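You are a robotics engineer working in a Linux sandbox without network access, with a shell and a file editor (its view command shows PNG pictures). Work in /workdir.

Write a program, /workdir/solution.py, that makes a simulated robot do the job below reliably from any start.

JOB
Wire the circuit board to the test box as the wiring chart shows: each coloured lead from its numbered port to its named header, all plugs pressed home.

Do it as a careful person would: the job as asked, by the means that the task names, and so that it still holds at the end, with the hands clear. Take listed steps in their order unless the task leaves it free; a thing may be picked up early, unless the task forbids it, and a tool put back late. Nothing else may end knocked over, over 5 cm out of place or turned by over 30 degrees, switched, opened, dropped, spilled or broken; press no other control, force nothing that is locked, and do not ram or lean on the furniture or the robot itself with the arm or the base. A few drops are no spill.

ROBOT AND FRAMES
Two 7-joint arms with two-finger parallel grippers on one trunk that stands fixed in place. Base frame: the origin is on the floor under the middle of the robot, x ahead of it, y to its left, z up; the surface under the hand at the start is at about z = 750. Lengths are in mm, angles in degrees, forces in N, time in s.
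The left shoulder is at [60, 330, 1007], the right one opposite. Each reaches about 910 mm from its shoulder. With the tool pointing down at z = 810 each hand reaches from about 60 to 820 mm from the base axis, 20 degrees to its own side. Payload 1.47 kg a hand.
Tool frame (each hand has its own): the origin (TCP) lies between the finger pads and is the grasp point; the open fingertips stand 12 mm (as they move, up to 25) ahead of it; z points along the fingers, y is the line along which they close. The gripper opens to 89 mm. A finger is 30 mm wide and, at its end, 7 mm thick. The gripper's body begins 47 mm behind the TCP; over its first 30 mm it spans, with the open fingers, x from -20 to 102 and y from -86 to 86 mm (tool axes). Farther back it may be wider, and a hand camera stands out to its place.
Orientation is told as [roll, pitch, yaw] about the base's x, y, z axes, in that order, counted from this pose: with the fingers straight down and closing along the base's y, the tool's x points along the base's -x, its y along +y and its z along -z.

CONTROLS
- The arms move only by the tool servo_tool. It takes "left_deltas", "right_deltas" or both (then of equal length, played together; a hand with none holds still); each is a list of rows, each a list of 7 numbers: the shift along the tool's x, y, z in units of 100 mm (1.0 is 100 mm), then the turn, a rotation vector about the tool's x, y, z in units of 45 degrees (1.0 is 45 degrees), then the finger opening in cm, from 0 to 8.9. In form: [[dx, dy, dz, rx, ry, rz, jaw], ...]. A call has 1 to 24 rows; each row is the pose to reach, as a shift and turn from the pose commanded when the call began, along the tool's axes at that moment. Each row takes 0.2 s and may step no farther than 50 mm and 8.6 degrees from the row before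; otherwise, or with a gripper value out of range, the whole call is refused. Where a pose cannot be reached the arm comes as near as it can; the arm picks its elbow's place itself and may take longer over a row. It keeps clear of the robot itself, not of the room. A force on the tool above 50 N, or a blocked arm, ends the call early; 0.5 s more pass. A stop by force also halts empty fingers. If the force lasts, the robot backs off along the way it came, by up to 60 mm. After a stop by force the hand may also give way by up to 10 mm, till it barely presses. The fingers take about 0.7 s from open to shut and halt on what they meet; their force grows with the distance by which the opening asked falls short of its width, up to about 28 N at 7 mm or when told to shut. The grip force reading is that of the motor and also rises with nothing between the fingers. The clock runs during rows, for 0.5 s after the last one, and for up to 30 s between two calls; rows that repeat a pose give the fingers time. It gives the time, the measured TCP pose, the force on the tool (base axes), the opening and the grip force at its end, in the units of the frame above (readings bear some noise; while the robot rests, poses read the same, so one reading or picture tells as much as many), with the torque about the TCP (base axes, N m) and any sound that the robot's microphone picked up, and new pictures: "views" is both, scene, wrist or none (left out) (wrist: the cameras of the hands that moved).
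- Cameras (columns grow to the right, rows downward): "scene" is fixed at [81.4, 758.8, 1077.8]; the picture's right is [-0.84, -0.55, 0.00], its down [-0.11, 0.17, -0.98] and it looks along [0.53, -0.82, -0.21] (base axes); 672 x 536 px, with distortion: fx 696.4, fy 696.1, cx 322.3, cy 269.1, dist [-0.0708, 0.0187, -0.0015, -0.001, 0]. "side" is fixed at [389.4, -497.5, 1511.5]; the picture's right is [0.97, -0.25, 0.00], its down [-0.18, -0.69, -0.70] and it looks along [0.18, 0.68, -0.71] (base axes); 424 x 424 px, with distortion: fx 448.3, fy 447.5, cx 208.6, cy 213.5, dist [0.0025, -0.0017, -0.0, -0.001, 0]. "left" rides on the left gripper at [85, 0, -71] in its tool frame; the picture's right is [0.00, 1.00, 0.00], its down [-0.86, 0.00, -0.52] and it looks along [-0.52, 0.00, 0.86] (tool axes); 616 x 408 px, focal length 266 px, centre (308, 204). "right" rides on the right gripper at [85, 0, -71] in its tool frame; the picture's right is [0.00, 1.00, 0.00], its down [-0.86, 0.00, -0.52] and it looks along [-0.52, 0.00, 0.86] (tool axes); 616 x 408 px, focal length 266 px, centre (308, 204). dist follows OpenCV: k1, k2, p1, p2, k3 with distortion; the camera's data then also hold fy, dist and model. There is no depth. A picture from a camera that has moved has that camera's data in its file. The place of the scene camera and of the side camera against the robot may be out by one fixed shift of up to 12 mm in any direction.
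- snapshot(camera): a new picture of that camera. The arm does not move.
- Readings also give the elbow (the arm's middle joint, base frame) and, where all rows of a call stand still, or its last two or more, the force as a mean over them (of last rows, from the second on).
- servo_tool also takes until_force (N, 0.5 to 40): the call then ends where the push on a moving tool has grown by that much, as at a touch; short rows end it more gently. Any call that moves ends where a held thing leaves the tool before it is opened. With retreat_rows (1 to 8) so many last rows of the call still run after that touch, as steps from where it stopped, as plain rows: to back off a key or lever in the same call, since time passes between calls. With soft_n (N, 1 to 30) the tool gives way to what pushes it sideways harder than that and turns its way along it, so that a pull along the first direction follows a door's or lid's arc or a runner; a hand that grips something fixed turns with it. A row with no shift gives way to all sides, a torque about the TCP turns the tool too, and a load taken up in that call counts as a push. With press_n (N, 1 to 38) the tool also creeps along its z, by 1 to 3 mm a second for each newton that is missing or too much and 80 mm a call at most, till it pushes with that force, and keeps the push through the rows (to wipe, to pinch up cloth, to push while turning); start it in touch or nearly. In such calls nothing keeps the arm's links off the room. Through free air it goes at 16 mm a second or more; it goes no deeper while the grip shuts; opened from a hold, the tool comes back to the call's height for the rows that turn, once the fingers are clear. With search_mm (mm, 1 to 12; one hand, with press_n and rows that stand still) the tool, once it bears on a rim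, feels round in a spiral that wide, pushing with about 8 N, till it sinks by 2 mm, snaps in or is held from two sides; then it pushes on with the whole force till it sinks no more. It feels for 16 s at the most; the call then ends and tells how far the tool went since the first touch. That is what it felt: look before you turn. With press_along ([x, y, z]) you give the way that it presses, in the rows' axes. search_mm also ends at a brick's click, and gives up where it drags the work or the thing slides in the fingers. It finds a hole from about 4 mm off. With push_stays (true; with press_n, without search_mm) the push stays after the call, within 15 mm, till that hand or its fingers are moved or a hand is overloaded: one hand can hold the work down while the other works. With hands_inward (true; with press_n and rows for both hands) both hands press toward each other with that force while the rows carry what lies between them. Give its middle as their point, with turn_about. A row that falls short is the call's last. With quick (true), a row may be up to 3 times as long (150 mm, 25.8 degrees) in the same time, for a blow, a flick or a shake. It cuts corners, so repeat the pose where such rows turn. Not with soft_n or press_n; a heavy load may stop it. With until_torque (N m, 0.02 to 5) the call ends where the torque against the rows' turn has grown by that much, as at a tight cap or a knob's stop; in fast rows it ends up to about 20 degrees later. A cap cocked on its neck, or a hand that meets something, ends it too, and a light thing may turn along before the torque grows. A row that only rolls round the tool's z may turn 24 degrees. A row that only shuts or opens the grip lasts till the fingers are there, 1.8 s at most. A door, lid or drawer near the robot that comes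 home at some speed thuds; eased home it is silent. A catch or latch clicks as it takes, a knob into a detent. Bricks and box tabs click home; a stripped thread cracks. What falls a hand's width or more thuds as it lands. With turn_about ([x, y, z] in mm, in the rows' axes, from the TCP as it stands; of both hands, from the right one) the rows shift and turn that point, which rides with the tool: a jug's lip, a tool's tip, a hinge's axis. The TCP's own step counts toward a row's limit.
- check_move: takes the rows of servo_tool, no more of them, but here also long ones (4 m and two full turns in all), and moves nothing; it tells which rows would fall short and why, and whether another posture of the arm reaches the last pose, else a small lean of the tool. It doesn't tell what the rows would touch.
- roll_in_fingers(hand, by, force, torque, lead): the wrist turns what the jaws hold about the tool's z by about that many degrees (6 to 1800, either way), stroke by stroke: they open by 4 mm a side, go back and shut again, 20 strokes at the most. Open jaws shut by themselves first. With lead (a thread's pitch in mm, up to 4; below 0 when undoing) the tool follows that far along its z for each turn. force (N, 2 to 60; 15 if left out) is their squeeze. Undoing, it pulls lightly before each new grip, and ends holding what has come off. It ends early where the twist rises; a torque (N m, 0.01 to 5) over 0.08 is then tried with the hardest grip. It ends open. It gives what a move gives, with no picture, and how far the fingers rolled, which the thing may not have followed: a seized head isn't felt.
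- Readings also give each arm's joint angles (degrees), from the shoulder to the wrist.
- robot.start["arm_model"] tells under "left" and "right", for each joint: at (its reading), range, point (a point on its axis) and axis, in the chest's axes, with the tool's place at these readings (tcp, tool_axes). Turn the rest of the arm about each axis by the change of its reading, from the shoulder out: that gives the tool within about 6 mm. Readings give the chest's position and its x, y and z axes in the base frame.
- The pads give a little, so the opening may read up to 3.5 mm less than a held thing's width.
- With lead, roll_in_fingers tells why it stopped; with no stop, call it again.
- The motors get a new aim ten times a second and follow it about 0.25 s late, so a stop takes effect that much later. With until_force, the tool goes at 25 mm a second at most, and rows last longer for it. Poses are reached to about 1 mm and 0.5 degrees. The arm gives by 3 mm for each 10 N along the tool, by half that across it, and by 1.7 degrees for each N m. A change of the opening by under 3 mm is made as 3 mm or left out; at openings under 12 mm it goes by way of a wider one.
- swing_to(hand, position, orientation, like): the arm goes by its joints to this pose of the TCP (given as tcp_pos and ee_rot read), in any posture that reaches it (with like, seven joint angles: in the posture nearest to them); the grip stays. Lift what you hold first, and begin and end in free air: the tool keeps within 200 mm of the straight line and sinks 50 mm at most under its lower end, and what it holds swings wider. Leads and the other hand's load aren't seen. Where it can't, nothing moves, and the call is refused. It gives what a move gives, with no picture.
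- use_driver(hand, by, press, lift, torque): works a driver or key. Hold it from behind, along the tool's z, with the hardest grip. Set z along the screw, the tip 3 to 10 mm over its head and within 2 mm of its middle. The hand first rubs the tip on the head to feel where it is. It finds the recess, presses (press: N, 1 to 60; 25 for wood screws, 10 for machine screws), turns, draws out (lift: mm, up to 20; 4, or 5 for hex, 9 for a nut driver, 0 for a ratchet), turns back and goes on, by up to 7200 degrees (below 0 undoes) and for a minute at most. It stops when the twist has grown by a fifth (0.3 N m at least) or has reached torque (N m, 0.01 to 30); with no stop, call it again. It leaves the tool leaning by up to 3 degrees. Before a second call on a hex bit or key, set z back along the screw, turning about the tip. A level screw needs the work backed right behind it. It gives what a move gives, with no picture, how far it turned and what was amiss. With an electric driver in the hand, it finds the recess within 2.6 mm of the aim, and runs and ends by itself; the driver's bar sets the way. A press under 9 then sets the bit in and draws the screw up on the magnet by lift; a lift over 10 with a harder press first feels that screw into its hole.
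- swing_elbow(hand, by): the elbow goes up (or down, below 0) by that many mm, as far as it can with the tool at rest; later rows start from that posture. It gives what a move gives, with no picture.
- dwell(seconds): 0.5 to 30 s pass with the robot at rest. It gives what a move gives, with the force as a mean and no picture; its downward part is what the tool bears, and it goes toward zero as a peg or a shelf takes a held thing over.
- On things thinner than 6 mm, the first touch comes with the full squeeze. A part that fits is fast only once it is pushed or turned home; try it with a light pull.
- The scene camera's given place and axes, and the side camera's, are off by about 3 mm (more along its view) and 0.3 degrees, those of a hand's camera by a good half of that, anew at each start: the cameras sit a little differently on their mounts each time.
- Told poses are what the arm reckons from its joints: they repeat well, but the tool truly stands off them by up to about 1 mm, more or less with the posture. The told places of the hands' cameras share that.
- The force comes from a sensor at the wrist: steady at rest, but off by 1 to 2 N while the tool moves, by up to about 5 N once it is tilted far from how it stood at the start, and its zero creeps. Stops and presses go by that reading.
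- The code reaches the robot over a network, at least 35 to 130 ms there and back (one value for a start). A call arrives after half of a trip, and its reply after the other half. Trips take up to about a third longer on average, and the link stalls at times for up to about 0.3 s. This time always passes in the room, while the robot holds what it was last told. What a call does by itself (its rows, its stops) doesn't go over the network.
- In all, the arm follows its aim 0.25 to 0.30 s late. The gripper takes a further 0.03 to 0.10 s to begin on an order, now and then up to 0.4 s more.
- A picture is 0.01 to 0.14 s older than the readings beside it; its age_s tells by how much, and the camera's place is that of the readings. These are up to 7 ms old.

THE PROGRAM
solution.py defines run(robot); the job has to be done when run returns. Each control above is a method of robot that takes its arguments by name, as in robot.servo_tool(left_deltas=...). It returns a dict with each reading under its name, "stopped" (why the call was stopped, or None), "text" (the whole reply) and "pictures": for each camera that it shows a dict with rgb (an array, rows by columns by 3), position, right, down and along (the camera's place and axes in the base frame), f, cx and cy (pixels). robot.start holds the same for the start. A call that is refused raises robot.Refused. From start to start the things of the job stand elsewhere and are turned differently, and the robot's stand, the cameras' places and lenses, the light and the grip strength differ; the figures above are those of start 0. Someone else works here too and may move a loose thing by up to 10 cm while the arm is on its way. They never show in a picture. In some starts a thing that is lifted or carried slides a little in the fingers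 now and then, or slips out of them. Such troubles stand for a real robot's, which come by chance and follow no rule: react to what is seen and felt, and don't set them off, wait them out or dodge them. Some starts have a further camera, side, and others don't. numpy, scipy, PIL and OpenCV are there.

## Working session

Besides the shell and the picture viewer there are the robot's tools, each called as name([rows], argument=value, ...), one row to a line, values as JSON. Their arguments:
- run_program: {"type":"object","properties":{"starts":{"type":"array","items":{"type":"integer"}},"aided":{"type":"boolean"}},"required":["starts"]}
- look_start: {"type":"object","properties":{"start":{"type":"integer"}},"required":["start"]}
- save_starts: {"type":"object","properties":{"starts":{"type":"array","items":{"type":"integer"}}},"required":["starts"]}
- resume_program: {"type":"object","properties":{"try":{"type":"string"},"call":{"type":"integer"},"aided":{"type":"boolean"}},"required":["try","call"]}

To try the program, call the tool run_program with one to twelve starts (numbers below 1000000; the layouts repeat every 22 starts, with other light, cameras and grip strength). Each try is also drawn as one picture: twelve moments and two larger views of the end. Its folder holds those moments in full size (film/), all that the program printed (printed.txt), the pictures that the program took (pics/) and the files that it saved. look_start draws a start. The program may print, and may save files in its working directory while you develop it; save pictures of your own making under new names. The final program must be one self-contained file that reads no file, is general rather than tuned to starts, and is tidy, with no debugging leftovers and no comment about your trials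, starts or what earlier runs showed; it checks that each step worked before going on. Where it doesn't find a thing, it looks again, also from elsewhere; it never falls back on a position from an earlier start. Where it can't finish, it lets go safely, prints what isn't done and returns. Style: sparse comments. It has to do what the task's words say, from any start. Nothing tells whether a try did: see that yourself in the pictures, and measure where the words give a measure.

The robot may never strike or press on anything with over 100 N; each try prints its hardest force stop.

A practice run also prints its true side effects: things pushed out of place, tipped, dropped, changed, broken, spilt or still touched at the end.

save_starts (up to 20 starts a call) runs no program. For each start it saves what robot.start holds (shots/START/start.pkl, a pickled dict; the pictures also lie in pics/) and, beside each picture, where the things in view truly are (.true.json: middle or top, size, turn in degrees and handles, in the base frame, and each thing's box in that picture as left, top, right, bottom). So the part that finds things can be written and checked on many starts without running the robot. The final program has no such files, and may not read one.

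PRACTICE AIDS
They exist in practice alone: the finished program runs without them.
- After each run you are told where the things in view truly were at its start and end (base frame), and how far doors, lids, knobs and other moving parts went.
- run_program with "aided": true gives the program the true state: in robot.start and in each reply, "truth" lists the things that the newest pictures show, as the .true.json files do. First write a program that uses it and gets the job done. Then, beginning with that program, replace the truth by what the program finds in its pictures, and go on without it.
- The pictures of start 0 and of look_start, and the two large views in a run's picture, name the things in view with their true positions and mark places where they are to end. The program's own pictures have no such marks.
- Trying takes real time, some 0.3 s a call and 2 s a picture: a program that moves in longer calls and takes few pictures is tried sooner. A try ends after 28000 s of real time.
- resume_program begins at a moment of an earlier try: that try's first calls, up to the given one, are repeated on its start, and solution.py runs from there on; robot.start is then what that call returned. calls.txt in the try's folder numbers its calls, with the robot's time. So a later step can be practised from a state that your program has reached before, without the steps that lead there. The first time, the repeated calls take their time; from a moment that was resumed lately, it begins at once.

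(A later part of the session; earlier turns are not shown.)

```bash
cd /workdir && cat src/g_act.py x2.py spy.py build.py
```

```text
# Camera places for a survey of the left half (x, y, z, pitch, roll); the right half mirrors them.
SURVEY = ((210, 140, 300, 3, 8), (70, 125, 300, 18, 10), (-20, 250, 300, 25, 22), (-170, 130, 270, 42, 10))
CORD_REACH = 275.0


class Setback(Exception):
    pass


class Job:
    def __init__(self, robot):
        self.robot, self.rig = robot, Rig(robot)
        self.seated, self.setbacks = [], Setbacks()
        self.scene = self.planner = None

    def look(self, hand):
        view = self.rig.view(hand)
        view.share = self.rig.calibration.register(view)
        return view

    def as_told(self, view, pose):
        """The pose to ask for so that the hand that took this view truly gets to the given one."""
        return chain(self.rig.pose(view.hand), chain(inverse(view.tool), pose))

    def rest(self, hand):
        return self.rig.calibration.to_fixture(np.array([330, SIDE[hand] * 440, 1080.0]), tool_pose(180))

    def go(self, goals, **options):
        """Move empty hands through their stops."""
        stopped = self.rig.play({hand: self.rig.route(hand, stops) for hand, stops in goals.items()}, **options)
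        log('go', stopped, *[f'{h[0]} {self.rig.pose(h)[0] - s[-1][0]} {np.degrees(self.rig.angles(h)).round()}' for h, s in goals.items()])  # dev
        return not stopped and all(self.is_at(hand, stops[-1]) for hand, stops in goals.items())

    def is_at(self, hand, pose, within=4):
        p, R = self.rig.pose(hand)
        return norm(p - pose[0]) < within and np.degrees(norm(rotvec(R.T @ pose[1]))) < within

    def find_fixture(self):
        rig = self.rig
        views = [rig.view(hand) for hand in HANDS]
        rig.jaw = dict.fromkeys(HANDS, 0)
        middle = np.mean([rig.pose(hand)[0][1] for hand in HANDS])
        for x, y, spread in ((420, middle, 190), (480, 0, 300), (380, 250, 200), (380, -250, 200)):
            self.go({hand: [(np.array([x, y + SIDE[hand] * spread, 1060]), tool_pose(180, 38))] for hand in HANDS},
                    hold=1, look=True)
            views = [rig.view(hand) for hand in HANDS] + views[:2]
            calibration = calibrate(views)
            if calibration:
                rig.calibration = calibration
                return True
        return False

    def survey(self):
        rig, views, spare = self.rig, [], []
        rig.jaw = dict.fromkeys(HANDS, 0)
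        for x, y, z, pitch, roll in SURVEY:
            goals = {}
            for hand in HANDS:
                pose = camera_at((x, SIDE[hand] * y, z), turn(EX, -SIDE[hand] * roll) @ tool_pose(180, pitch))
                if np.isfinite(rig.reach_cost(hand, *pose)[0]):
                    goals[hand] = [pose]
                elif np.isfinite(rig.reach_cost(OTHER[hand], *pose)[0]):
                    spare.append((OTHER[hand], pose))
            if goals:
                self.go({hand: self.way(hand, goals.get(hand, [self.rest(hand)])[0]) for hand in HANDS}, hold=1, look=True)
                views += [self.look(hand) for hand in goals]
        for hand, pose in spare[::-1]:
            self.go({hand: [pose], OTHER[hand]: [self.rest(OTHER[hand])]}, hold=1, look=True)
            views.append(self.look(hand))
        self.scene = Scene(views, self.seated)
        self.seated = [plug.socket for plug in self.scene.plugs if plug.socket]
        self.planner = Planner(rig, self.scene, self.setbacks)
        log('survey', np.array([v.share for v in views]), [len(self.scene.lead(c)) for c in range(6)], [s.name for s in self.seated])  # dev
        keep('scene', dict(views=views, state=rig.calibration.state, plugs=self.scene.plugs, cords=self.scene.cords))  # dev

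    def way(self, hand, goal):
        """Stops that take an empty hand over the cords to its goal."""
        here = self.rig.pose(hand)
        height = self.scene.top(here[0], goal[0]) + 45 if self.scene else 0
        raised = [(p + unit(UP - R[:, 2]) * (height - p[2]), R) for p, R in (here, goal) if p[2] < height - 15]
        return raised + [goal]

    def carry(self, hand, stops, force=7.0):
        stopped = self.rig.move(hand, *stops, until_force=force)
        log('carry', stopped, self.rig.pose(hand)[0] - stops[-1][0], self.rig.force(hand), self.rig.opening(hand), np.degrees(self.rig.angles(hand)).round())  # dev
        if stopped or not self.is_at(hand, stops[-1], 8):
            raise Setback(f'the plug could not be carried: {stopped}')

    def transport(self, hand, plug, goal):
        """Carry a held plug over the other cords, as high as its own allows."""
        here, anchor = self.rig.pose(hand), self.planner.anchor(plug)
        height = self.scene.top(here[0], goal[0], plug.colour) + 65
        stops = []
        for p, R in (here, goal):
            if p[2] < height - 15:
                raised = p + unit(UP - 0.5 * R[:, 2]) * (height - p[2])
                slack = max(CORD_REACH, norm(p - anchor)) / norm(raised - anchor)
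                stops.append((anchor + (raised - anchor) * min(1, slack), R))
        self.carry(hand, stops + [goal])

    def pick(self, pick):
        """Look again from close by and take the plug; gives the grip."""
        rig, hand, plug = self.rig, pick.hand, pick.plug
        rig.jaw[hand] = pick.opening
        if not self.go({hand: self.way(hand, shifted(pick.pose, -UP * 70)), OTHER[hand]: [self.rest(OTHER[hand])]},
                       hold=2, look=True):
            raise Setback('the hand did not get to the plug')
        view = self.look(hand)
        near = Patches([view], plug.colour, plug.pos)
        fit = near.rate(plug.pos[None], plug.axes[None])[1][0] if near.count else 0
        pos, axes, _ = Patches(self.scene.views + [view] * 2, plug.colour, plug.pos).polish(
            plug.pos[None], plug.axes[None], (1.6, 1.2, 1.2, 0.8))
        log('  near', view.share, 'arm', view.tool[0] - rig.pose(hand)[0], 'fit', fit, plug.fit, (pos[0] - plug.pos) @ plug.axes, np.degrees(rotvec(plug.axes.T @ axes[0])))  # dev
        keep('near', dict(views=[view], plug=plug))  # dev
        if fit < 0.3 and plug.colour != WHITE:
            raise Setback('the plug has moved')
        goal = self.as_told(view, chain((pos[0], axes[0]), pick.grip.single()))
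        rig.move(hand, shifted(goal, -UP * 40))
        stopped = rig.move(hand, goal, until_force=6.0)
        short = (goal[0] - rig.pose(hand)[0]) @ goal[1]
        grip = Grips(plug.colour, *shifted(pick.grip.single(), -short))
        log('  down', stopped, short, rig.force(hand), grip.area)  # dev
        if grip.area[0] < 30:
            raise Setback('something lies under the fingers')
        rig.move(hand, jaw=0, hold=2, look=True)
        log('  shut', rig.opening(hand), grip.width, rig.force(hand), rig.reading['stopped'])  # dev
        if not -3.5 < rig.opening(hand) - grip.width[0] < 4.5:
            raise Setback('the fingers missed the plug')
        self.carry(hand, [(rig.pose(hand)[0] + unit(UP - goal[1][:, 2]) * 35, goal[1])])
        return grip

    def measure(self, views, grip):
        """The held plug as these views show it, the first being the holder's, and the grip that this makes."""
        tool = views[0].tool
        expected = chain(tool, inverse(grip.single()))
        snug = abs(self.rig.opening(views[0].hand) - grip.width[0]) < 0.7
        plug = fit_held(views, grip.colour, expected, tool, snug)
        log('  held', np.array([v.share for v in views]), snug, 'fit', plug.fit, plug.gain, (plug.pos - expected[0]) @ tool[1], np.degrees(rotvec(plug.axes @ expected[1].T)) @ tool[1])  # dev
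        keep('held', dict(views=views, plug=plug, expected=expected, snug=snug))  # dev
        return plug, Grips(grip.colour, *chain(inverse(plug.pose), tool))

    def hand_over(self, hand, plug, held, to_seat):
        """Let the other hand take the plug; gives its grip."""
        rig, taker = self.rig, OTHER[hand]
        for _ in range(3):
            plan = self.planner.handover(hand, plug, held, to_seat)
            if not plan:
                raise Setback('the other hand cannot take the plug')
            log('handover', plan.cost, plan.plug[0], plan.plug[1][:, 2], 'entry', plan.entry, 'area', plan.grip.area, plan.grip.angle(), plan.grip.width)  # dev
            self.transport(hand, plug, chain(plan.plug, held.single()))
            rig.jaw[taker] = Planner.TAKE_OPENING
            goal = chain(plan.plug, plan.grip.single())
            if not self.go({taker: [shifted(goal, plan.entry - UP * back) for back in (110, 35)], hand: [rig.pose(hand)]},
                           hold=1, look=True):
                raise Setback('the hands did not meet')
            views = [self.look(hand), self.look(taker)]
            seen, held = self.measure(views, held)
            takes = [(grip.area[0] - between(seen.axes @ grip.axes[0, :, 2], goal[1][:, 2]) * 3, grip)
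                     for grip, entry in self.planner.takes(held, to_seat) if (entry == plan.entry).all()
                     and between(grip.axes[0, :, 0], plan.grip.axes[0, :, 0]) < 15]
            if takes:
                break
            self.go({taker: [shifted(goal, plan.entry - UP * 110), self.rest(taker)]})
        else:
            raise Setback('the plug keeps shifting in the fingers')
        grip = max(takes, key=lambda take: take[0])[1]
        goal = self.as_told(views[1], chain(seen.pose, grip.single()))
        rig.move(taker, shifted(goal, plan.entry))
        stopped = rig.move(taker, goal, until_force=5.0)
        log('  in', stopped, (goal[0] - rig.pose(taker)[0]) @ goal[1], grip.area)  # dev
        if not self.is_at(taker, goal, 3):
            raise Setback('the taking hand was held up')
        rig.move(taker, jaw=0, hold=3, look=True)
        log('  took', rig.opening(taker), grip.width, rig.force(taker), rig.reading['stopped'])  # dev
        if not -2.5 < rig.opening(taker) - grip.width[0] < 4.5:
            raise Setback('the taking hand missed the plug')
        rig.move(hand, jaw=held.width[0] + 16, hold=1)
        back = shifted(rig.pose(hand), -UP * 45)
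        stopped = rig.move(hand, back, until_force=6.0)
        log('  off', stopped, rig.opening(taker))  # dev
        self.go({hand: [shifted(back, -UP * 50), self.rest(hand)]})
        return grip

    def watch_pose(self, hand, place):
        """Where this hand's camera sees a place from the side, clear of the other hand."""
        other = self.rig.pose(OTHER[hand])
        side = self.rig.calibration.axes()[1] * SIDE[hand]
        poses, cost = [], []
        for swing_by, tilt, distance, twist in itertools.product((-20, 0, 20, 40), (45, 60), (170, 230, 320), (90, 0, -90)):
            z = -(turn(UP, SIDE[hand] * swing_by) @ side * math.sin(math.radians(tilt)) + UP * math.cos(math.radians(tilt)))
            R = frame(np.cross(z, UP), z) @ turn(UP, twist)
            poses.append((place - z * distance, R))
            cost.append(distance / 100 + (twist == 0) * 0.5 + abs(z @ other[1][:, 0]) - tilt / 60)
        p, R = (np.array(a) for a in zip(*poses))
        cloud = carried(hand_cloud(0)[::3], (p, R))
        gap = box_distance(carried(cloud.reshape(-1, 3), inverse(other)), gripper_boxes(30)[8:]).reshape(len(p), -1).min(1)
        cost = np.where((gap < 50) | (GROUND.room(cloud, (4,))[:, 0] < 50), np.inf, cost) + self.rig.reach_cost(hand, p, R)
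        cords = self.scene.cords_near(place, 400)[0]
        cost += np.sqrt(cords_within(cords, (p + R[:, :, 2] * 40, R), 0)) * 0.5
        cost += norm(rotvec(R @ self.rig.pose(hand)[1].T)) * 0.3
        return poses[cost.argmin()] if np.isfinite(cost.min()) else None

    def insert(self, hand, plug, grip, seat):
        rig, watcher = self.rig, OTHER[hand]

        def lifted(height):
            return chain((seat.plug.pos + UP * height, seat.plug.axes), grip.single())

        self.transport(hand, plug, lifted(NOSE + 22))
        pose = self.watch_pose(watcher, seat.socket.mouth + UP * 20)
        rig.jaw[watcher] = 0
        if pose:
            self.go({watcher: self.way(watcher, pose), hand: [rig.pose(hand)]}, hold=1, look=True)
        views = [self.look(hand)] + ([self.look(watcher)] if pose else [])
        _, grip = self.measure(views, grip)
        goal = self.as_told(views[0], lifted(0))
        log('  arm', views[0].tool[0] - rig.pose(hand)[0], 'area', grip.area, 'angle', grip.angle())  # dev
        self.press(hand, goal, seat)
        self.seated.append(seat.socket)
        self.let_go(hand, grip.width[0] + 7)

    def press(self, hand, goal, seat):
        rig = self.rig
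        p, R = goal
        rig.move(hand, (p + UP * (NOSE + 4), R), step=15, hold=1)
        rig.move(hand, (p, R), until_force=4.0)

    def let_go(self, hand, opening):
        rig = self.rig
        rig.move(hand, jaw=opening, hold=2)
        stopped = rig.move(hand, shifted(rig.pose(hand), -UP * 60), until_force=6.0, look=True)
        log('  let go', stopped, rig.force(hand))  # dev

    def attempt(self, pick):
        hand, plug = pick.hand, pick.plug
        grip = self.pick(pick)
        for to_seat in {'pass': (True,), 'pass twice': (False, True)}.get(pick.way, ()):
            grip = self.hand_over(hand, plug, grip, to_seat)
            hand = OTHER[hand]
        seat = self.planner.seats(hand, plug, grip, None if pick.way == 'direct' else -EX)[0]
        if not seat.socket:
            raise Setback('the plug cannot be seated from this grip')
        log('seat', hand, seat.socket.name, seat.cost, 'tool', chain(seat.plug.pose, grip.single())[1][:, ::2].T.round(2).tolist())  # dev
        self.insert(hand, plug, grip, seat)
def tell(k):
    g=k.grip;return f"{k.cost:.1f} {k.hand[0]} {COLOURS[k.plug.colour]} {k.plug.pos} {k.way} w{g.width[0]:.0f} o{k.opening:.0f} a{g.area[0]:.0f} r{g.rear[0]:.0f} f{g.front[0]:.0f} ang{g.angle()[0]:.0f} tilt{between(k.pose[1][:,2],-UP):.0f}"
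class Exp(Job):
    count=0
    def press(self,hand,goal,seat):
        rig=self.rig;p,R=goal;A=seat.plug.axes
        def st(n,why=None):
            t=rig.reading['text']
            log('   ',n,(rig.pose(hand)[0]-p)@A*[1,1,-1],'F',rig.force(hand),'w',rig.opening(hand),why,[l for l in t.split('\n') if 'heard' in l or 'search' in l or 'touch' in l])
        rig.move(hand,(p+UP*(NOSE+4),R),step=15,hold=1);st('above')
        self.count+=1
        offs=[(0,0)]
        if self.count<=2: offs=[(0,0),(.8,0),(-.8,0),(1.6,0),(-1.6,0),(2.6,0),(-2.6,0),(0,.8),(0,-.8),(0,1.6),(0,-1.6),(0,2.6),(0,-2.6)]
        best=None
        for o in offs:
            q=p+A[:,:2]@o
            rig.move(hand,(q+UP*(NOSE+2.5),R),hold=1)
            why=rig.move(hand,(q+UP*4,R),until_force=3.0,step=1.5);st(f'probe {o}',why and why[:12])
            z=rig.pose(hand)[0][2]
            s=z+norm(rig.force(hand))*0.3
            if best is None or s<best[0]-0.3: best=(s,q)
            rig.move(hand,(q+UP*(NOSE+2.5),R))
        q=best[1]
        rig.move(hand,(q+UP*(NOSE+2.5),R),hold=1)
        why=rig.move(hand,(q+UP*3,R),until_force=3.0,step=1.5);st('enter',why and why[:12])
        if rig.pose(hand)[0][2]-p[2]>6:
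            why=rig.move(hand,hold=1,press_n=10.0,search_mm=4.0,press_along=[float(x) for x in -UP@R]);st('search',why)
        for k in range(16):
            row=[*map(float,-UP@R*0.012),0,0,0,0]
            rig.reading=self.robot.servo_tool(**{hand+'_deltas':[row]*2});st('push')
            if 'snap' in rig.reading['text'] or 'click' in rig.reading['text'] or rig.force(hand)[2]>32: break
        if self.count==2:
            for k in range(14):
                row=[*map(float,UP@R*0.02),0,0,0,0]
                rig.reading=self.robot.servo_tool(**{hand+'_deltas':[row]*2});st('pull')
                if rig.pose(hand)[0][2]-p[2]>4: break
            why=rig.move(hand,hold=8,press_n=26.0,press_along=[float(x) for x in -UP@R]);st('press',why)
def run(robot):
    job=Exp(robot);job.find_fixture()
    for n in range(4):
        job.survey()
        picks=sorted([k for p in job.scene.plugs if not p.socket for k in job.planner.picks(p) if k.way!='shift'],key=lambda k:k.cost)
        if n>=1:
            done=[s.colour for s in job.seated]
            picks.sort(key=lambda k:k.cost-4*(k.plug.colour in done)-(3 if k.way=='pass' else 0))
        log('PICK',tell(picks[0]))
        try: job.attempt(picks[0])
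        except Setback as e:
            log('SETBACK',e);job.setbacks.picks.append(picks[0])
            for h in HANDS: job.let_go(h,45)
    job.survey()
import pickle, traceback
np.set_printoptions(precision=1, suppress=True, linewidth=220)
_run = run
SPY = {'n': 0, 't': 0}
def log(*a):
    a = [round(float(x), 2) if isinstance(x, (float, np.floating)) else x for x in a]
    print(f"[{SPY['n']} t={SPY['t']:.0f} r={time.time() - SPY['t0']:.0f} c={time.process_time():.0f}]", *a, file=SPY['log'], flush=True)
def keep(tag, obj):
    def strip(o):
        if isinstance(o, View):
            return {k: v for k, v in o.__dict__.items() if k in ('hand', 'f', 'centre', 'pos', 'axes', 'grippers', 'limbs', 'file', 'told_pos', 'told_axes', 'reading')}
        if isinstance(o, Socket): return o.name
        if isinstance(o, (list, tuple)): return [strip(x) for x in o]
        if isinstance(o, dict): return {strip(k): strip(v) for k, v in o.items()}
        if hasattr(o, '__dataclass_fields__'): return {k: strip(v) for k, v in o.__dict__.items()}
        return o
    with open('keep.pkl', 'ab') as f: pickle.dump((tag, SPY['n'], strip(obj)), f)
_vinit = View.__init__
def _vi(self, picture, hand, reading):
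    _vinit(self, picture, hand, reading); self.file = picture.get('file', '000_' + hand)
View.__init__ = _vi
class Spy:
    def __init__(self, robot):
        self._r = robot; self.start = robot.start; self.Refused = robot.Refused
    def __getattr__(self, name):
        f = getattr(self._r, name)
        def call(**kw):
            SPY['n'] += 1
            r = f(**kw)
            SPY['t'] = r.get('t', SPY['t'])
            for c, p in (r.get('pictures') or {}).items(): p['file'] = f"{SPY['n']:03d}_{c}"
            with open('calls.pkl', 'ab') as o:
                pickle.dump((SPY['n'], name, kw, {**r, 'pictures': {c: {k: v for k, v in p.items() if k != 'rgb'} for c, p in (r.get('pictures') or {}).items()}}), o)
            return r
        return call
def run(robot):
    SPY['log'] = open('log.txt', 'w'); SPY['t0'] = time.time()
    with open('calls.pkl', 'wb') as o: pickle.dump((0, 'start', {}, {**robot.start, 'pictures': {c: {k: v for k, v in p.items() if k != 'rgb'} for c, p in robot.start['pictures'].items()}}), o)
    try:
        _run(Spy(robot))
    except Exception:
        log(traceback.format_exc()); print(traceback.format_exc()[-300:])
    import resource
    log('end', resource.getrusage(resource.RUSAGE_SELF).ru_maxrss // 1024, 'MB')
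import glob,sys,re
def source(extra=(),final=False):
    s='\n\n'.join(open(f).read().rstrip('\n')+'\n' for f in sorted(glob.glob('/workdir/src/*.py'))+list(extra))
    if final: return ''.join(l for l in s.splitlines(True) if not l.rstrip().endswith('# dev'))
    return s+'\n\n'+open('/workdir/spy.py').read()
if __name__=='__main__':
    a=sys.argv[1:]
    open('/workdir/solution.py','w').write(source([x for x in a if x!='final'],'final' in a))
```

```bash
cd /workdir && cat src/e_scene.py
```

```text
def carve(views, low, high, cell=2.0):
    """Points of this region that the views agree on, with their colours and scores."""
    xs, ys, zs = (np.arange(a, b, cell) for a, b in zip(low, high))
    codes = np.zeros(256, np.uint32)
    codes[:HIDDEN] = 16 ** np.arange(HIDDEN, dtype=np.uint32)
    layers = []
    for view in views:
        classify(view)
        labels = view.labels.copy()
        rim = grow(labels < NOTHING, 1) & ((labels == NOTHING) | (labels == UNSURE))
        labels[rim] = UNSURE
        rise = np.clip(view.pos[2] + view.depth * pixel_rays(view)[..., 2], 0, 255)
        labels[(view.ground == GROUNDS.index('chart')) & (rise > 30) & (labels < NOTHING)] = UNSURE
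        layers.append(np.dstack([labels, rise.astype(np.uint8)]))
    found = []
    for z in zs:
        tally = np.zeros((len(xs), len(ys)), np.uint32)
        for view, layer in zip(views, layers):
            if view.pos[2] < z + 30:
                continue
            K = np.array([[view.f, 0, view.centre[0]], [0, view.f, view.centre[1]], [0, 0, 1]])
            H = K @ view.axes.T @ np.stack([EY * cell, EX * cell, [xs[0], ys[0], z] - view.pos], 1)
            seen = cv2.warpPerspective(layer, H, (len(ys), len(xs)), borderValue=(HIDDEN, 0),
                                       flags=cv2.INTER_NEAREST | cv2.WARP_INVERSE_MAP)
            tally += codes[seen[..., 0]] * (seen[..., 1] <= z + 1)
        i, j = np.nonzero(tally & 0xEEEEEE)
        votes = (tally[i, j, None] >> (4 * np.arange(8, dtype=np.uint32))) & 15
        colour, yes = votes[:, :6].argmax(1), votes[:, :6].max(1).astype(float)
        rest = votes.sum(1) - yes - votes[:, NOTHING]
        score = yes - 1.6 * votes[:, NOTHING] - 0.35 * rest
        ok = score >= np.where(colour == WHITE, 2.2, 1.6)
        found.append(np.column_stack([xs[i], ys[j], np.full(len(i), z), colour, score])[ok])
    found = np.concatenate(found)
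    points = found[:, :3]
    found = found[points[:, 2] > GROUND.at(points, 0) - 0.5]
    points, colours, scores = found[:, :3], found[:, 3].astype(int), found[:, 4]
    foremost = np.zeros(len(points))
    for view in views:
        u, v = np.clip(view.project(points).round().astype(int), 0, np.array(view.labels.shape[::-1]) - 1).T
        own = view.labels[v, u] == colours
        best = np.zeros(view.labels.shape, np.float32)
        np.maximum.at(best, (v[own], u[own]), scores[own])
        foremost += own & (scores >= 0.66 * cv2.dilate(best, np.ones((3, 3)))[v, u])
    keep = foremost >= 2
    return points[keep], colours[keep], scores[keep]


def bench_heights():
    x, y = np.arange(-400, 500)[:, None], np.arange(-600, 600)
    height = np.where(np.abs(y) < 260, np.clip((x - CHART_FOOT) / CHART_LEAN, 0, 300), 0).astype(np.float32)
    height[x[:, 0] < TABLE_EDGE - 6] = -200
    height[:, np.abs(y) > 405] = 110
    for box in PART_BOXES:
        inside = (x >= box[0, 0]) & (x <= box[1, 0]) & (y >= box[0, 1]) & (y <= box[1, 1])
        height[inside] = np.maximum(height[inside], box[1, 2])
    return height


class Terrain:
    """Heights of the bench and of some plugs round a place, widened by several margins."""
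    BENCH, CORNER = bench_heights(), np.array([-400, -600])
    MARGINS = (0, 1, 2, 4, 8)

    def __init__(self, plugs=(), middle=(50, 0), reach=600):
        first = np.maximum(np.round(middle[:2]).astype(int) - reach - self.CORNER, 0)
        self.low = first + self.CORNER
        self.heights = [self.BENCH[first[0]:first[0] + 2 * reach, first[1]:first[1] + 2 * reach].copy()]
        for plug in plugs:
            if np.abs(plug.pos[:2] - middle[:2]).max() < reach - 25:
                points = plug.solid()
                np.maximum.at(self.heights[0], self.cells(points), points[:, 2])
        self.heights += [cv2.dilate(self.heights[0], cv2.getStructuringElement(cv2.MORPH_ELLIPSE, (2 * m + 1,) * 2))
                         for m in self.MARGINS[1:]]

    def cells(self, points):
        index = np.clip((points[..., :2] - self.low + 0.5).astype(int), 0, np.array(self.heights[0].shape) - 1)
        return index[..., 0], index[..., 1]

    def at(self, points, level):
        return self.heights[level][self.cells(points)]

    def room(self, points, levels):
        """Per set of points (last but one axis): its least height over the terrain, for some of the margins."""
        cells = self.cells(points)
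        return np.stack([(points[..., 2] - self.heights[level][cells]).min(-1) for level in levels], -1)


GROUND = Terrain()


def lattice(box, pitch):
    spans = [np.linspace(a, b, max(2, math.ceil((b - a) / pitch) + 1)) for a, b in zip(*box)]
    return np.stack(np.meshgrid(*spans, indexing='ij'), -1).reshape(-1, 3)


def body_half(colour):
    return np.array([THICK / 2, WIDTH[colour] / 2, BODY])


def plug_boxes(colour):
    half = body_half(colour)
    nose = [[-3, 3 - half[1], BODY], [3, half[1] - 3, BODY + NOSE]]
    return np.array([[-half, half], nose, [[-2.5, -2.5, -BODY - RELIEF], [2.5, 2.5, -BODY]]])


def skin(box, pitch):
    points = lattice(box, pitch)
    return points[box_distance(points, box[None])[:, 0] > -1e-6]


@functools.cache
def plug_skin(colour):
    return np.concatenate([skin(box, 0.7) for box in plug_boxes(colour)])


@dataclass(eq=False)
class Plug:
    colour: int
    pos: np.ndarray
    axes: np.ndarray
    fit: float = 0.0
    gain: float = 0.0
    doubt: float = 0.0
    socket: Socket = None

    @property
    def pose(self):
        return self.pos, self.axes

    def solid(self):
        return plug_skin(self.colour) @ self.axes.T + self.pos

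    def distance(self, points):
        return box_distance((points - self.pos) @ self.axes, plug_boxes(self.colour)).min(-1)

    def along(self, distance):
        return self.pos + self.axes[:, 2] * distance


def box_edges(box, count):
    middle, half = box.mean(0), (box[1] - box[0]) / 2
    rows = []
    for axis, s1, s2 in itertools.product(range(3), (1, -1), (1, -1)):
        along, n1, n2 = np.roll(np.eye(3), -axis, 0) * [[1], [s1], [s2]]
        rows += [[middle + half * (along * t + n1 + n2), along, n1, n2]
                 for t in np.linspace(-1, 1, 2 * count + 1)[1::2]]
    return np.float32(rows).transpose(1, 0, 2)


def box_faces(box, count):
    """Points on a box's faces, their normals and the area that each stands for."""
    middle, half = box.mean(0), (box[1] - box[0]) / 2
    spots = np.linspace(-1, 1, 2 * count + 1)[1::2]
    points, normals, areas = [], [], []
    for axis, side, a, b in itertools.product(range(3), (1, -1), spots, spots):
        normal, e1, e2 = np.roll(np.eye(3), -axis, 0)
        points.append(middle + half * (normal * side + e1 * a + e2 * b))
        normals.append(normal * side)
        areas.append(4 * (half @ e1) * (half @ e2) / count ** 2)
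    return np.array(points), np.array(normals), np.array(areas)


def crosses(box, start, end):
    """Whether the segments from start to end pass through the box."""
    slabs = (box[0] - start) / (end - start + 1e-9), (box[1] - start) / (end - start + 1e-9)
    near, far = np.minimum(*slabs).max(-1), np.maximum(*slabs).min(-1)
    return (near < far) & (far > 0.02) & (near < 1)


def sinking(points):
    """How deep each point lies in the table or fixture, and the way out."""
    offset = points[..., None, :] - SOLIDS.mean(1)
    gap = np.abs(offset) - (SOLIDS[:, 1] - SOLIDS[:, 0]) / 2
    part = gap.max(-1).argmin(-1)[..., None, None]
    gap, offset = (np.take_along_axis(a, part, -2)[..., 0, :] for a in (gap, offset))
    return np.maximum(-gap.max(-1), 0), np.eye(3)[gap.argmax(-1)] * np.sign(offset)


class Patches:
    """What several views show round one place, resampled to one scale and stacked for batched lookups."""

    def __init__(self, views, colour, middle, scale=1.4, layers=lying_layers):
        self.size = size = int(76 * scale)
        self.boxes = plug_boxes(colour)
        self.hull = np.concatenate([corners(self.boxes[0]), corners(self.boxes[1])[1::2]])
        regions, pictures, matrices, cameras, weights = [], [], [], [], []
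        for view in views:
            depth, uv = view.depth_of(middle), view.project(middle)
            if depth < 40 or (uv < -10).any() or (uv > np.array(view.rgb.shape[1::-1]) + 10).any():
                continue
            classify(view)
            zoom = scale * depth / view.f
            M = np.diag([zoom, zoom, 1.0])
            M[:2, 2] = size / 2 - zoom * uv
            patch = np.dstack([cv2.warpAffine(layer.astype(np.float32), M[:2], (size, size))
                               for layer in layers(view, colour)])
            patch[[0, -1]] = patch[:, [0, -1]] = 0
            K = np.array([[view.f, 0, view.centre[0]], [0, view.f, view.centre[1]], [0, 0, 1]])
            regions.append(patch[..., :4])
            pictures.append(patch[..., 4:])
            matrices.append(M @ K @ view.axes.T)
            cameras.append(view.pos)
            weights.append(min(2.5, 300 / depth))
        self.count = len(cameras)
        if self.count:
            self.regions, self.pictures = np.concatenate(regions), np.concatenate(pictures)
            self.pictures[..., :3] = np.sqrt(self.pictures[..., :3] + 10)
            self.soft = self.regions.copy()
            self.soft[..., 0] = cv2.GaussianBlur(self.regions[..., 0], (0, 0), scale * 0.9)
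            self.matrices, self.cameras = np.float32(matrices), np.float32(cameras)
            self.weights = np.array(weights)[:, None, None]

    def pixels(self, points):
        """Stacked pixel and depth for points whose first axis runs over the views."""
        rays = points.reshape(len(points), -1, 3).astype(np.float32) - self.cameras[:, None]
        local = rays @ self.matrices.transpose(0, 2, 1)
        uv = np.clip(local[..., :2] / local[..., 2:], 0, self.size - 1)
        uv[..., 1] += np.arange(self.count)[:, None] * self.size
        shape = (self.count, *points.shape[1:-1])
        return uv.reshape(*shape, 2), local[..., 2].reshape(shape)

    def look(self, points, pos, axes, image):
        """Evidence, brightness, visibility and bareness at plug points, for each view and pose."""
        uv, depth = self.pixels((points @ axes.transpose(0, 2, 1) + pos[:, None])[None])
        values = sample(image, uv)
        values[..., 2] = values[..., 2] > depth - 4
        return values * values[..., 2:3]

    def eyes(self, pos, axes):
        return np.einsum('vhi,hij->vhj', self.cameras[:, None] - pos, axes)[:, :, None].astype(np.float32)

    def edges(self, edges, eye):
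        """Per edge point: on how many visible faces it lies, its outward normal across the ray, its length seen."""
        points, along, n1, n2 = edges
        faces = (((eye - points) * n1).sum(-1) > 0).astype(int) + (((eye - points) * n2).sum(-1) > 0)
        normal = np.cross(unit(eye - points), along)
        length = norm(normal)
        normal *= (np.where((normal * (n1 + n2)).sum(-1) < 0, -1, 1) / (length + 1e-6))[..., None]
        return faces, normal, length

    def shift(self, pos, axes, points, normal, weight, push, hold):
        """One least-squares step of each pose; hold(pos, axes) gives further rows, weights and pushes."""
        J = np.concatenate([normal, np.cross(points, normal) / 12], -1)
        seen = [np.moveaxis(a, 0, 1).reshape(len(pos), -1, *a.shape[3:]) for a in (J, weight * self.weights, push)]
        J, weight, push = (np.concatenate(pair, 1) for pair in zip(seen, hold(pos, axes)))
        Jt = (J * weight[..., None]).transpose(0, 2, 1)
        step = np.linalg.solve(Jt @ J + 0.4 * np.eye(6), Jt @ push[..., None])[..., 0]
        return pos + np.einsum('hij,hj->hi', axes, step[:, :3]), axes @ spin(step[:, 3:] / 12)

    def resting(self, pos, axes):
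        depth, out = sinking(self.hull @ axes.transpose(0, 2, 1) + pos[:, None])
        out = out @ axes
        return np.concatenate([out, np.cross(self.hull, out) / 12], -1), (depth > 0) * 6.0, np.minimum(depth, 3)

    def settle(self, pos, axes, strides, nosed=True, hold=None):
        """Move the bodies until their outlines lie on the colour's border."""
        edges = box_edges(self.boxes[0], 2)
        for stride in strides:
            values, eye = self.look(edges[0], pos, axes, self.soft), self.eyes(pos, axes)
            faces, normal, length = self.edges(edges, eye)
            weight = (faces == 1) * length * values[..., 2]
            if nosed:
                weight *= ~crosses(self.boxes[1] + [[-1], [1]], edges[0], eye)
            pos, axes = self.shift(pos, axes, edges[0], normal, weight, values[..., 0] * stride,
                                   hold or self.resting)
        return pos, axes

    def polish(self, pos, axes, reaches, hold=None):
        """Move the plugs onto the nearest sharp edges; also gives how strong these are."""
        body, nose = box_edges(self.boxes[0], 3), box_edges(self.boxes[1], 2)
        nose = nose[:, nose[0, :, 2] > BODY + 0.1]
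        edges = np.concatenate([body, nose], 1)
        points, is_nose = edges[0], np.arange(edges.shape[1]) >= body.shape[1]
        for reach in reaches:
            eye = self.eyes(pos, axes)
            faces, normal, length = self.edges(edges, eye)
            covered = np.where(is_nose, crosses(self.boxes[0], points, eye) | (faces == 2),
                               crosses(self.boxes[1], points, eye) | crosses(self.boxes[2], points, eye))
            steps = np.arange(-reach - 0.8, reach + 0.81, 0.4, dtype=np.float32)
            line = points[:, None] + normal[..., None, :] * steps[:, None]
            line = line.reshape(self.count, len(pos), -1, 3) @ axes.transpose(0, 2, 1) + pos[:, None]
            values = sample(self.pictures, self.pixels(line)[0]).reshape(*faces.shape, len(steps), 4)
            slope = norm(values[..., 4:, :3] - values[..., :-4, :3])
            near = slope * np.exp(-0.5 * (steps[2:-2] / reach) ** 2)
            sharp = (near / (near.max(-1, keepdims=True) + 1e-6)) ** 6 + 1e-9
            offset = (sharp * slope ** 2 * steps[2:-2]).sum(-1) / ((sharp * slope ** 2).sum(-1) + 1e-9)
            weight = (faces > 0) * ~covered * length * (values[..., 3].min(-1) > 0.5)
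            weight *= self.look(points, pos, axes, self.regions)[..., 2]
            strength = np.minimum(slope[..., slope.shape[-1] // 2] / 2.5, 1)
            trust = np.minimum(near.max(-1) / 2, 1) ** 2 / (1 + (offset / (0.6 * reach)) ** 2)
            pos, axes = self.shift(pos, axes, points, normal, weight * trust, offset * 1.3, hold or self.resting)
        return pos, axes, ((strength - 0.3) * weight * self.weights).sum((0, 2))

    def rate(self, pos, axes):
        """Per pose: the area of matching colour that it explains, and the share of its body that matches."""
        eye = self.eyes(pos, axes)
        parts = []
        for k, count in enumerate((5, 2, 2)):
            points, normals, areas = box_faces(self.boxes[k], count)
            area = np.maximum((unit(eye - points) * normals).sum(-1), 0) * areas * self.weights
            parts.append((area * ~crosses(self.boxes[0 if k else 1], points, eye),
                          self.look(points, pos, axes, self.regions)))
        (body, on_body), (nose, on_nose), (relief, on_relief) = parts
        explained = (body * on_body[..., 0]).sum((0, 2))
        dark = np.clip((0.8 - on_nose[..., 1]) * 5, -1, 1) * on_nose[..., 3] - np.maximum(on_nose[..., 0], 0)
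        gain = explained + (nose * dark).sum((0, 2)) * 0.7 + (relief * (on_relief[..., 0] + 0.3)).sum((0, 2))
        tail = -UP * (BODY + RELIEF + np.array([[1.5], [4]]))
        gain += (self.look(tail, pos, axes, self.regions)[..., 0] * self.weights).sum((0, 2)) * 6
        sunk = sinking(self.hull @ axes.transpose(0, 2, 1) + pos[:, None])[0].max(1)
        gain -= np.maximum(sunk - 1, 0) * 12 * self.weights.sum()
        return gain, explained / ((body * np.abs(on_body[..., 0])).sum((0, 2)) + 150)


SOLIDS = np.concatenate([[[[TABLE_EDGE, -500, -50], [500, 500, 0]]],
                         [[[*box[0, :2], -50], box[1]] for box in PART_BOXES[:4]]])
FLIPS = spin(np.array([[0, 0, 0], [np.pi, 0, 0], [np.pi / 2, 0, 0], [-np.pi / 2, 0, 0]]))
STARTS = np.array([turn(UP, yaw) @ turn(EY, tilt) @ turn(UP, roll)
                   for tilt, yaws, rolls in ((90, range(0, 180, 30), (0, 90)), (50, range(0, 360, 60), (0, 90)),
                                             (0, range(0, 180, 45), (0,)))
                   for yaw in yaws for roll in rolls])


def unlike(axes, other, degrees):
    return ((between(axes[:, :, 2], other[:, 2]) > degrees)
            | (np.abs(axes[:, :, 1] @ other[:, 1]) < math.cos(math.radians(degrees))))


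def best_few(pos, axes, gain, count):
    chosen, gain = [], gain.copy()
    while len(chosen) < count and gain.max() > -np.inf:
        k = gain.argmax()
        chosen.append(k)
        gain[~unlike(axes, axes[k], 12) & (norm(pos - pos[k]) < 3)] = -np.inf
    return pos[chosen], axes[chosen]


def fit_plug(views, colour, seed, known=None):
    """The plug pose near seed that explains the views best; doubt tells how near an unlike pose comes."""
    patches = Patches(views, colour, seed)
    if patches.count < 2:
        return None
    pos, axes = patches.settle(np.tile(seed, (len(STARTS), 1)), STARTS, (4, 4, 4, 3, 3), nosed=False)
    pos, axes = np.repeat(pos, 2, 0), (axes[:, None] @ FLIPS[:2]).reshape(-1, 3, 3)
    pos, axes = best_few(pos, axes, patches.rate(pos, axes)[0], 6)
    variants = np.concatenate([FLIPS, FLIPS[:2] @ turn(UP, 90)])
    pos, axes = np.repeat(pos, len(variants), 0), (axes[:, None] @ variants).reshape(-1, 3, 3)
    pos, axes = patches.settle(pos, axes, (3, 3, 3, 2, 2, 2, 1.5))
    pos, axes = best_few(pos, axes, patches.rate(pos, axes)[0], 7)
    if known:
        pos, axes = np.concatenate([pos, [known.pos]]), np.concatenate([axes, [known.axes]])
    pos, axes, sharpness = patches.polish(pos, axes, (2.4, 2, 1.6, 1.2, 1.2, 0.8))
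    gain, fit = patches.rate(pos, axes)
    gain += 5 * sharpness
    k = gain.argmax()
    rival = max(gain[unlike(axes, axes[k], 30)], default=0)
    return Plug(colour, pos[k], axes[k], fit[k], gain[k] / patches.weights.sum(), rival / max(gain[k], 1))


def fit_held(views, colour, expected, tool, snug):
    """The pose of a plug in the fingers, near the expected one; snug tells that it lies flat between the pads."""
    patches = Patches(views, colour, expected[0], 2.0, functools.partial(held_layers, views[0].hand))
    if not patches.count:
        return Plug(colour, *expected)
    closing = tool[1][:, 1]
    normal = np.round(closing @ expected[1] * 0.71)
    firm = 12.0 if snug else 0.3

    def hold(pos, axes):
        y, none = closing @ axes, np.zeros((len(pos), 3))
        J = np.concatenate([np.c_[y, none][:, None], np.tile(np.eye(6)[[3, 4, 5, 0, 1, 2, 3, 4, 5]], (len(pos), 1, 1))], 1)
        push = np.c_[(tool[0] - pos) @ closing, np.cross(normal, y) * 12, np.einsum('hi,hij->hj', expected[0] - pos, axes),
                     rotvec(axes.transpose(0, 2, 1) @ expected[1]) * 12]
        return J, np.tile(np.r_[firm / 3, firm * (1 - np.abs(normal)), [0.12] * 6], (len(pos), 1)), push

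    tries = np.array(list(itertools.product((0, -7, 7), (0, -7, 7), (0, -0.5, 0.5))))
    pos, axes = expected[0] + tries[:, :2] @ tool[1][:, ::2].T, spin(closing * tries[:, 2:]) @ expected[1]
    pos, axes = patches.settle(pos, axes, (3, 3, 3, 2, 2, 1.5), hold=hold)
    pos, axes = best_few(pos, axes, patches.rate(pos, axes)[0], 5)
    pos, axes = np.concatenate([pos, [expected[0]]]), np.concatenate([axes, [expected[1]]])
    pos, axes, sharpness = patches.polish(pos, axes, (2.4, 2, 1.6, 1.2, 1.2, 0.8), hold)
    gain, fit = patches.rate(pos, axes)
    gain = (gain + 8 * sharpness) / patches.weights.sum()
    k = (gain - 3 * norm(pos - expected[0]) - 0.6 * between(axes[:, :, 2], expected[1][:, 2])).argmax()
    return Plug(colour, pos[k], axes[k], fit[k], gain[k])


def lumps(points, count):
    """Middles of the thickest spots in a cloud of 2 mm cells."""
    if len(points) < 60:
        return []
    tree = cKDTree(points)
    probes = points[::max(1, len(points) // 2500)]
    bulk = tree.query_ball_point(probes, 7.5, return_length=True).astype(float)
    seeds = []
    while len(seeds) < count and bulk.max() > 75:
        seed = probes[bulk.argmax()]
        for _ in range(2):
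            seed = points[tree.query_ball_point(seed, 11)].mean(0)
        seeds.append(seed)
        bulk[(norm(probes - seed) < 16) | (np.arange(len(bulk)) == bulk.argmax())] = 0
    return seeds


def seated_plug(socket, side=1):
    return Plug(socket.colour, socket.mouth + UP * BODY, frame(socket.wide * side, -UP), socket=socket)


def is_seated(plug, socket):
    offset = plug.pos - seated_plug(socket).pos
    return (norm(offset[:2]) < 2.5 and abs(offset[2]) < 2.2 and between(plug.axes[:, 2], -UP) < 9
            and abs(plug.axes[:, 1] @ socket.wide) > 0.97)


def find_plugs(views, colour, points, seated):
    """Both plugs of a lead, as far as they show; seated lists the sockets that should hold one."""
    plugs = []
    for socket in seated:
        plug = seated_plug(socket)
        patches = Patches(views, colour, plug.pos)
        if patches.count < 2:
            plugs.append(plug)
            continue
        pos, axes, _ = patches.polish(plug.pos[None], plug.axes[None], (2, 1.6, 1.2, 1.2))
        gain, fit = patches.rate(pos, axes)
        seen = Plug(colour, pos[0], axes[0], fit[0], gain[0] / patches.weights.sum(), socket=socket)
        log('   seated?', socket.name, seen.pos - plug.pos, between(seen.axes[:, 2], -UP), seen.fit, seen.gain)  # dev
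        if seen.fit > 0.3 and is_seated(seen, socket):
            plugs.append(seen)
    loose = []
    for plug in plugs:
        points = points[plug.distance(points) > 4]
    for seed in lumps(points, 4 - len(plugs)) if len(plugs) < 2 else ():
        if any(plug.distance(seed) < 3 for plug in loose):
            continue
        plug = fit_plug(views, colour, seed)
        if plug and plug.fit > 0.35 and plug.gain > 90:
            loose.append(plug)
    for plug in sorted(loose, key=lambda p: -p.gain * p.fit):
        if len(plugs) < 2 and all(norm(plug.pos - other.pos) > 11 for other in plugs):
            plug.socket = next((s for s in SOCKETS if s.colour == colour and is_seated(plug, s)), None)
            plugs.append(plug)
    return plugs


def unexplained(points, plugs, views):
    """Which points show their colour also where no plug's body lies on the line of sight."""
    keep = np.ones(len(points), bool)
    for plug in plugs:
        near = np.nonzero(norm(points - plug.pos) < 50)[0]
        local, body = (points[near] - plug.pos) @ plug.axes, plug_boxes(plug.colour)[0] + [[-1.5], [1.5]]
        votes = np.zeros(len(near))
        for view in views:
            eye = (view.pos - plug.pos) @ plug.axes
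            shows = sample((view.labels == plug.colour).astype(np.uint8), view.project(points[near]))
            votes += shows * ~crosses(body, eye, eye + (local - eye) * 2)
        keep[near] &= (votes >= 2) & (box_distance(local, body[None])[:, 0] > 1.5)
    return keep


def centre_line(points, scores):
    """A cord's cloud thinned to points some 3 mm apart on its middle, without stray bits."""
    if len(points) < 10:
        return np.zeros((0, 3))
    tree = cKDTree(points)
    line = points[np.unique(np.floor(points / 3.5), axis=0, return_index=True)[1]]
    for _ in range(2):
        distance, index = tree.query(line, min(48, len(points)))
        weight = np.exp(-0.5 * (distance / 3) ** 2) * scores[index] ** 2 + 1e-9
        line = (points[index] * weight[..., None]).sum(1) / weight.sum(1, keepdims=True)
    tree, free = cKDTree(line), np.ones(len(line), bool)
    for k in np.argsort(-weight.sum(1)):
        if free[k]:
            free[tree.query_ball_point(line[k], 2.6)] = False
            free[k] = True
    line = line[free]
    groups = csgraph.connected_components(links(line, 9))[1]
    return line[np.bincount(groups)[groups] >= 5]


def links(points, reach):
    i, j = cKDTree(points).query_pairs(reach, output_type='ndarray').T
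    return csr_matrix((norm(points[i] - points[j]) + 1e-3, (i, j)), shape=(len(points),) * 2)


class Scene:
    """The plugs and cords that a set of views shows."""

    def __init__(self, views, seated):
        self.views = views
        points, colours, scores = carve(views, (-180, -340, 1), (260, 350, 200))
        self.plugs = [plug for c in range(6)
                      for plug in find_plugs(views, c, points[colours == c], [s for s in seated if s.colour == c])]
        self.cords = []
        for c in range(6):
            keep = colours == c
            keep[keep] = unexplained(points[keep], self.lead(c), views)
            self.cords.append(centre_line(points[keep], scores[keep]))

    def lead(self, colour):
        return [plug for plug in self.plugs if plug.colour == colour]

    def cords_near(self, place, reach):
        points = np.concatenate(self.cords)
        colours = np.repeat(np.arange(6), [len(cord) for cord in self.cords])
        near = norm(points - place) < reach
        return points[near], colours[near]

    def top(self, start, end, without=None):
        """The height of the cords along a way."""
        points = np.concatenate([[[*end[:2], 60]]] + [cord for c, cord in enumerate(self.cords) if c != without])
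        near = cKDTree(np.linspace(start[:2], end[:2], 12)).query(points[:, :2])[0] < 60
        return points[near, 2].max()

    def terrain(self, place, without=None):
        return Terrain([plug for plug in self.plugs if plug is not without], place, 200)
```

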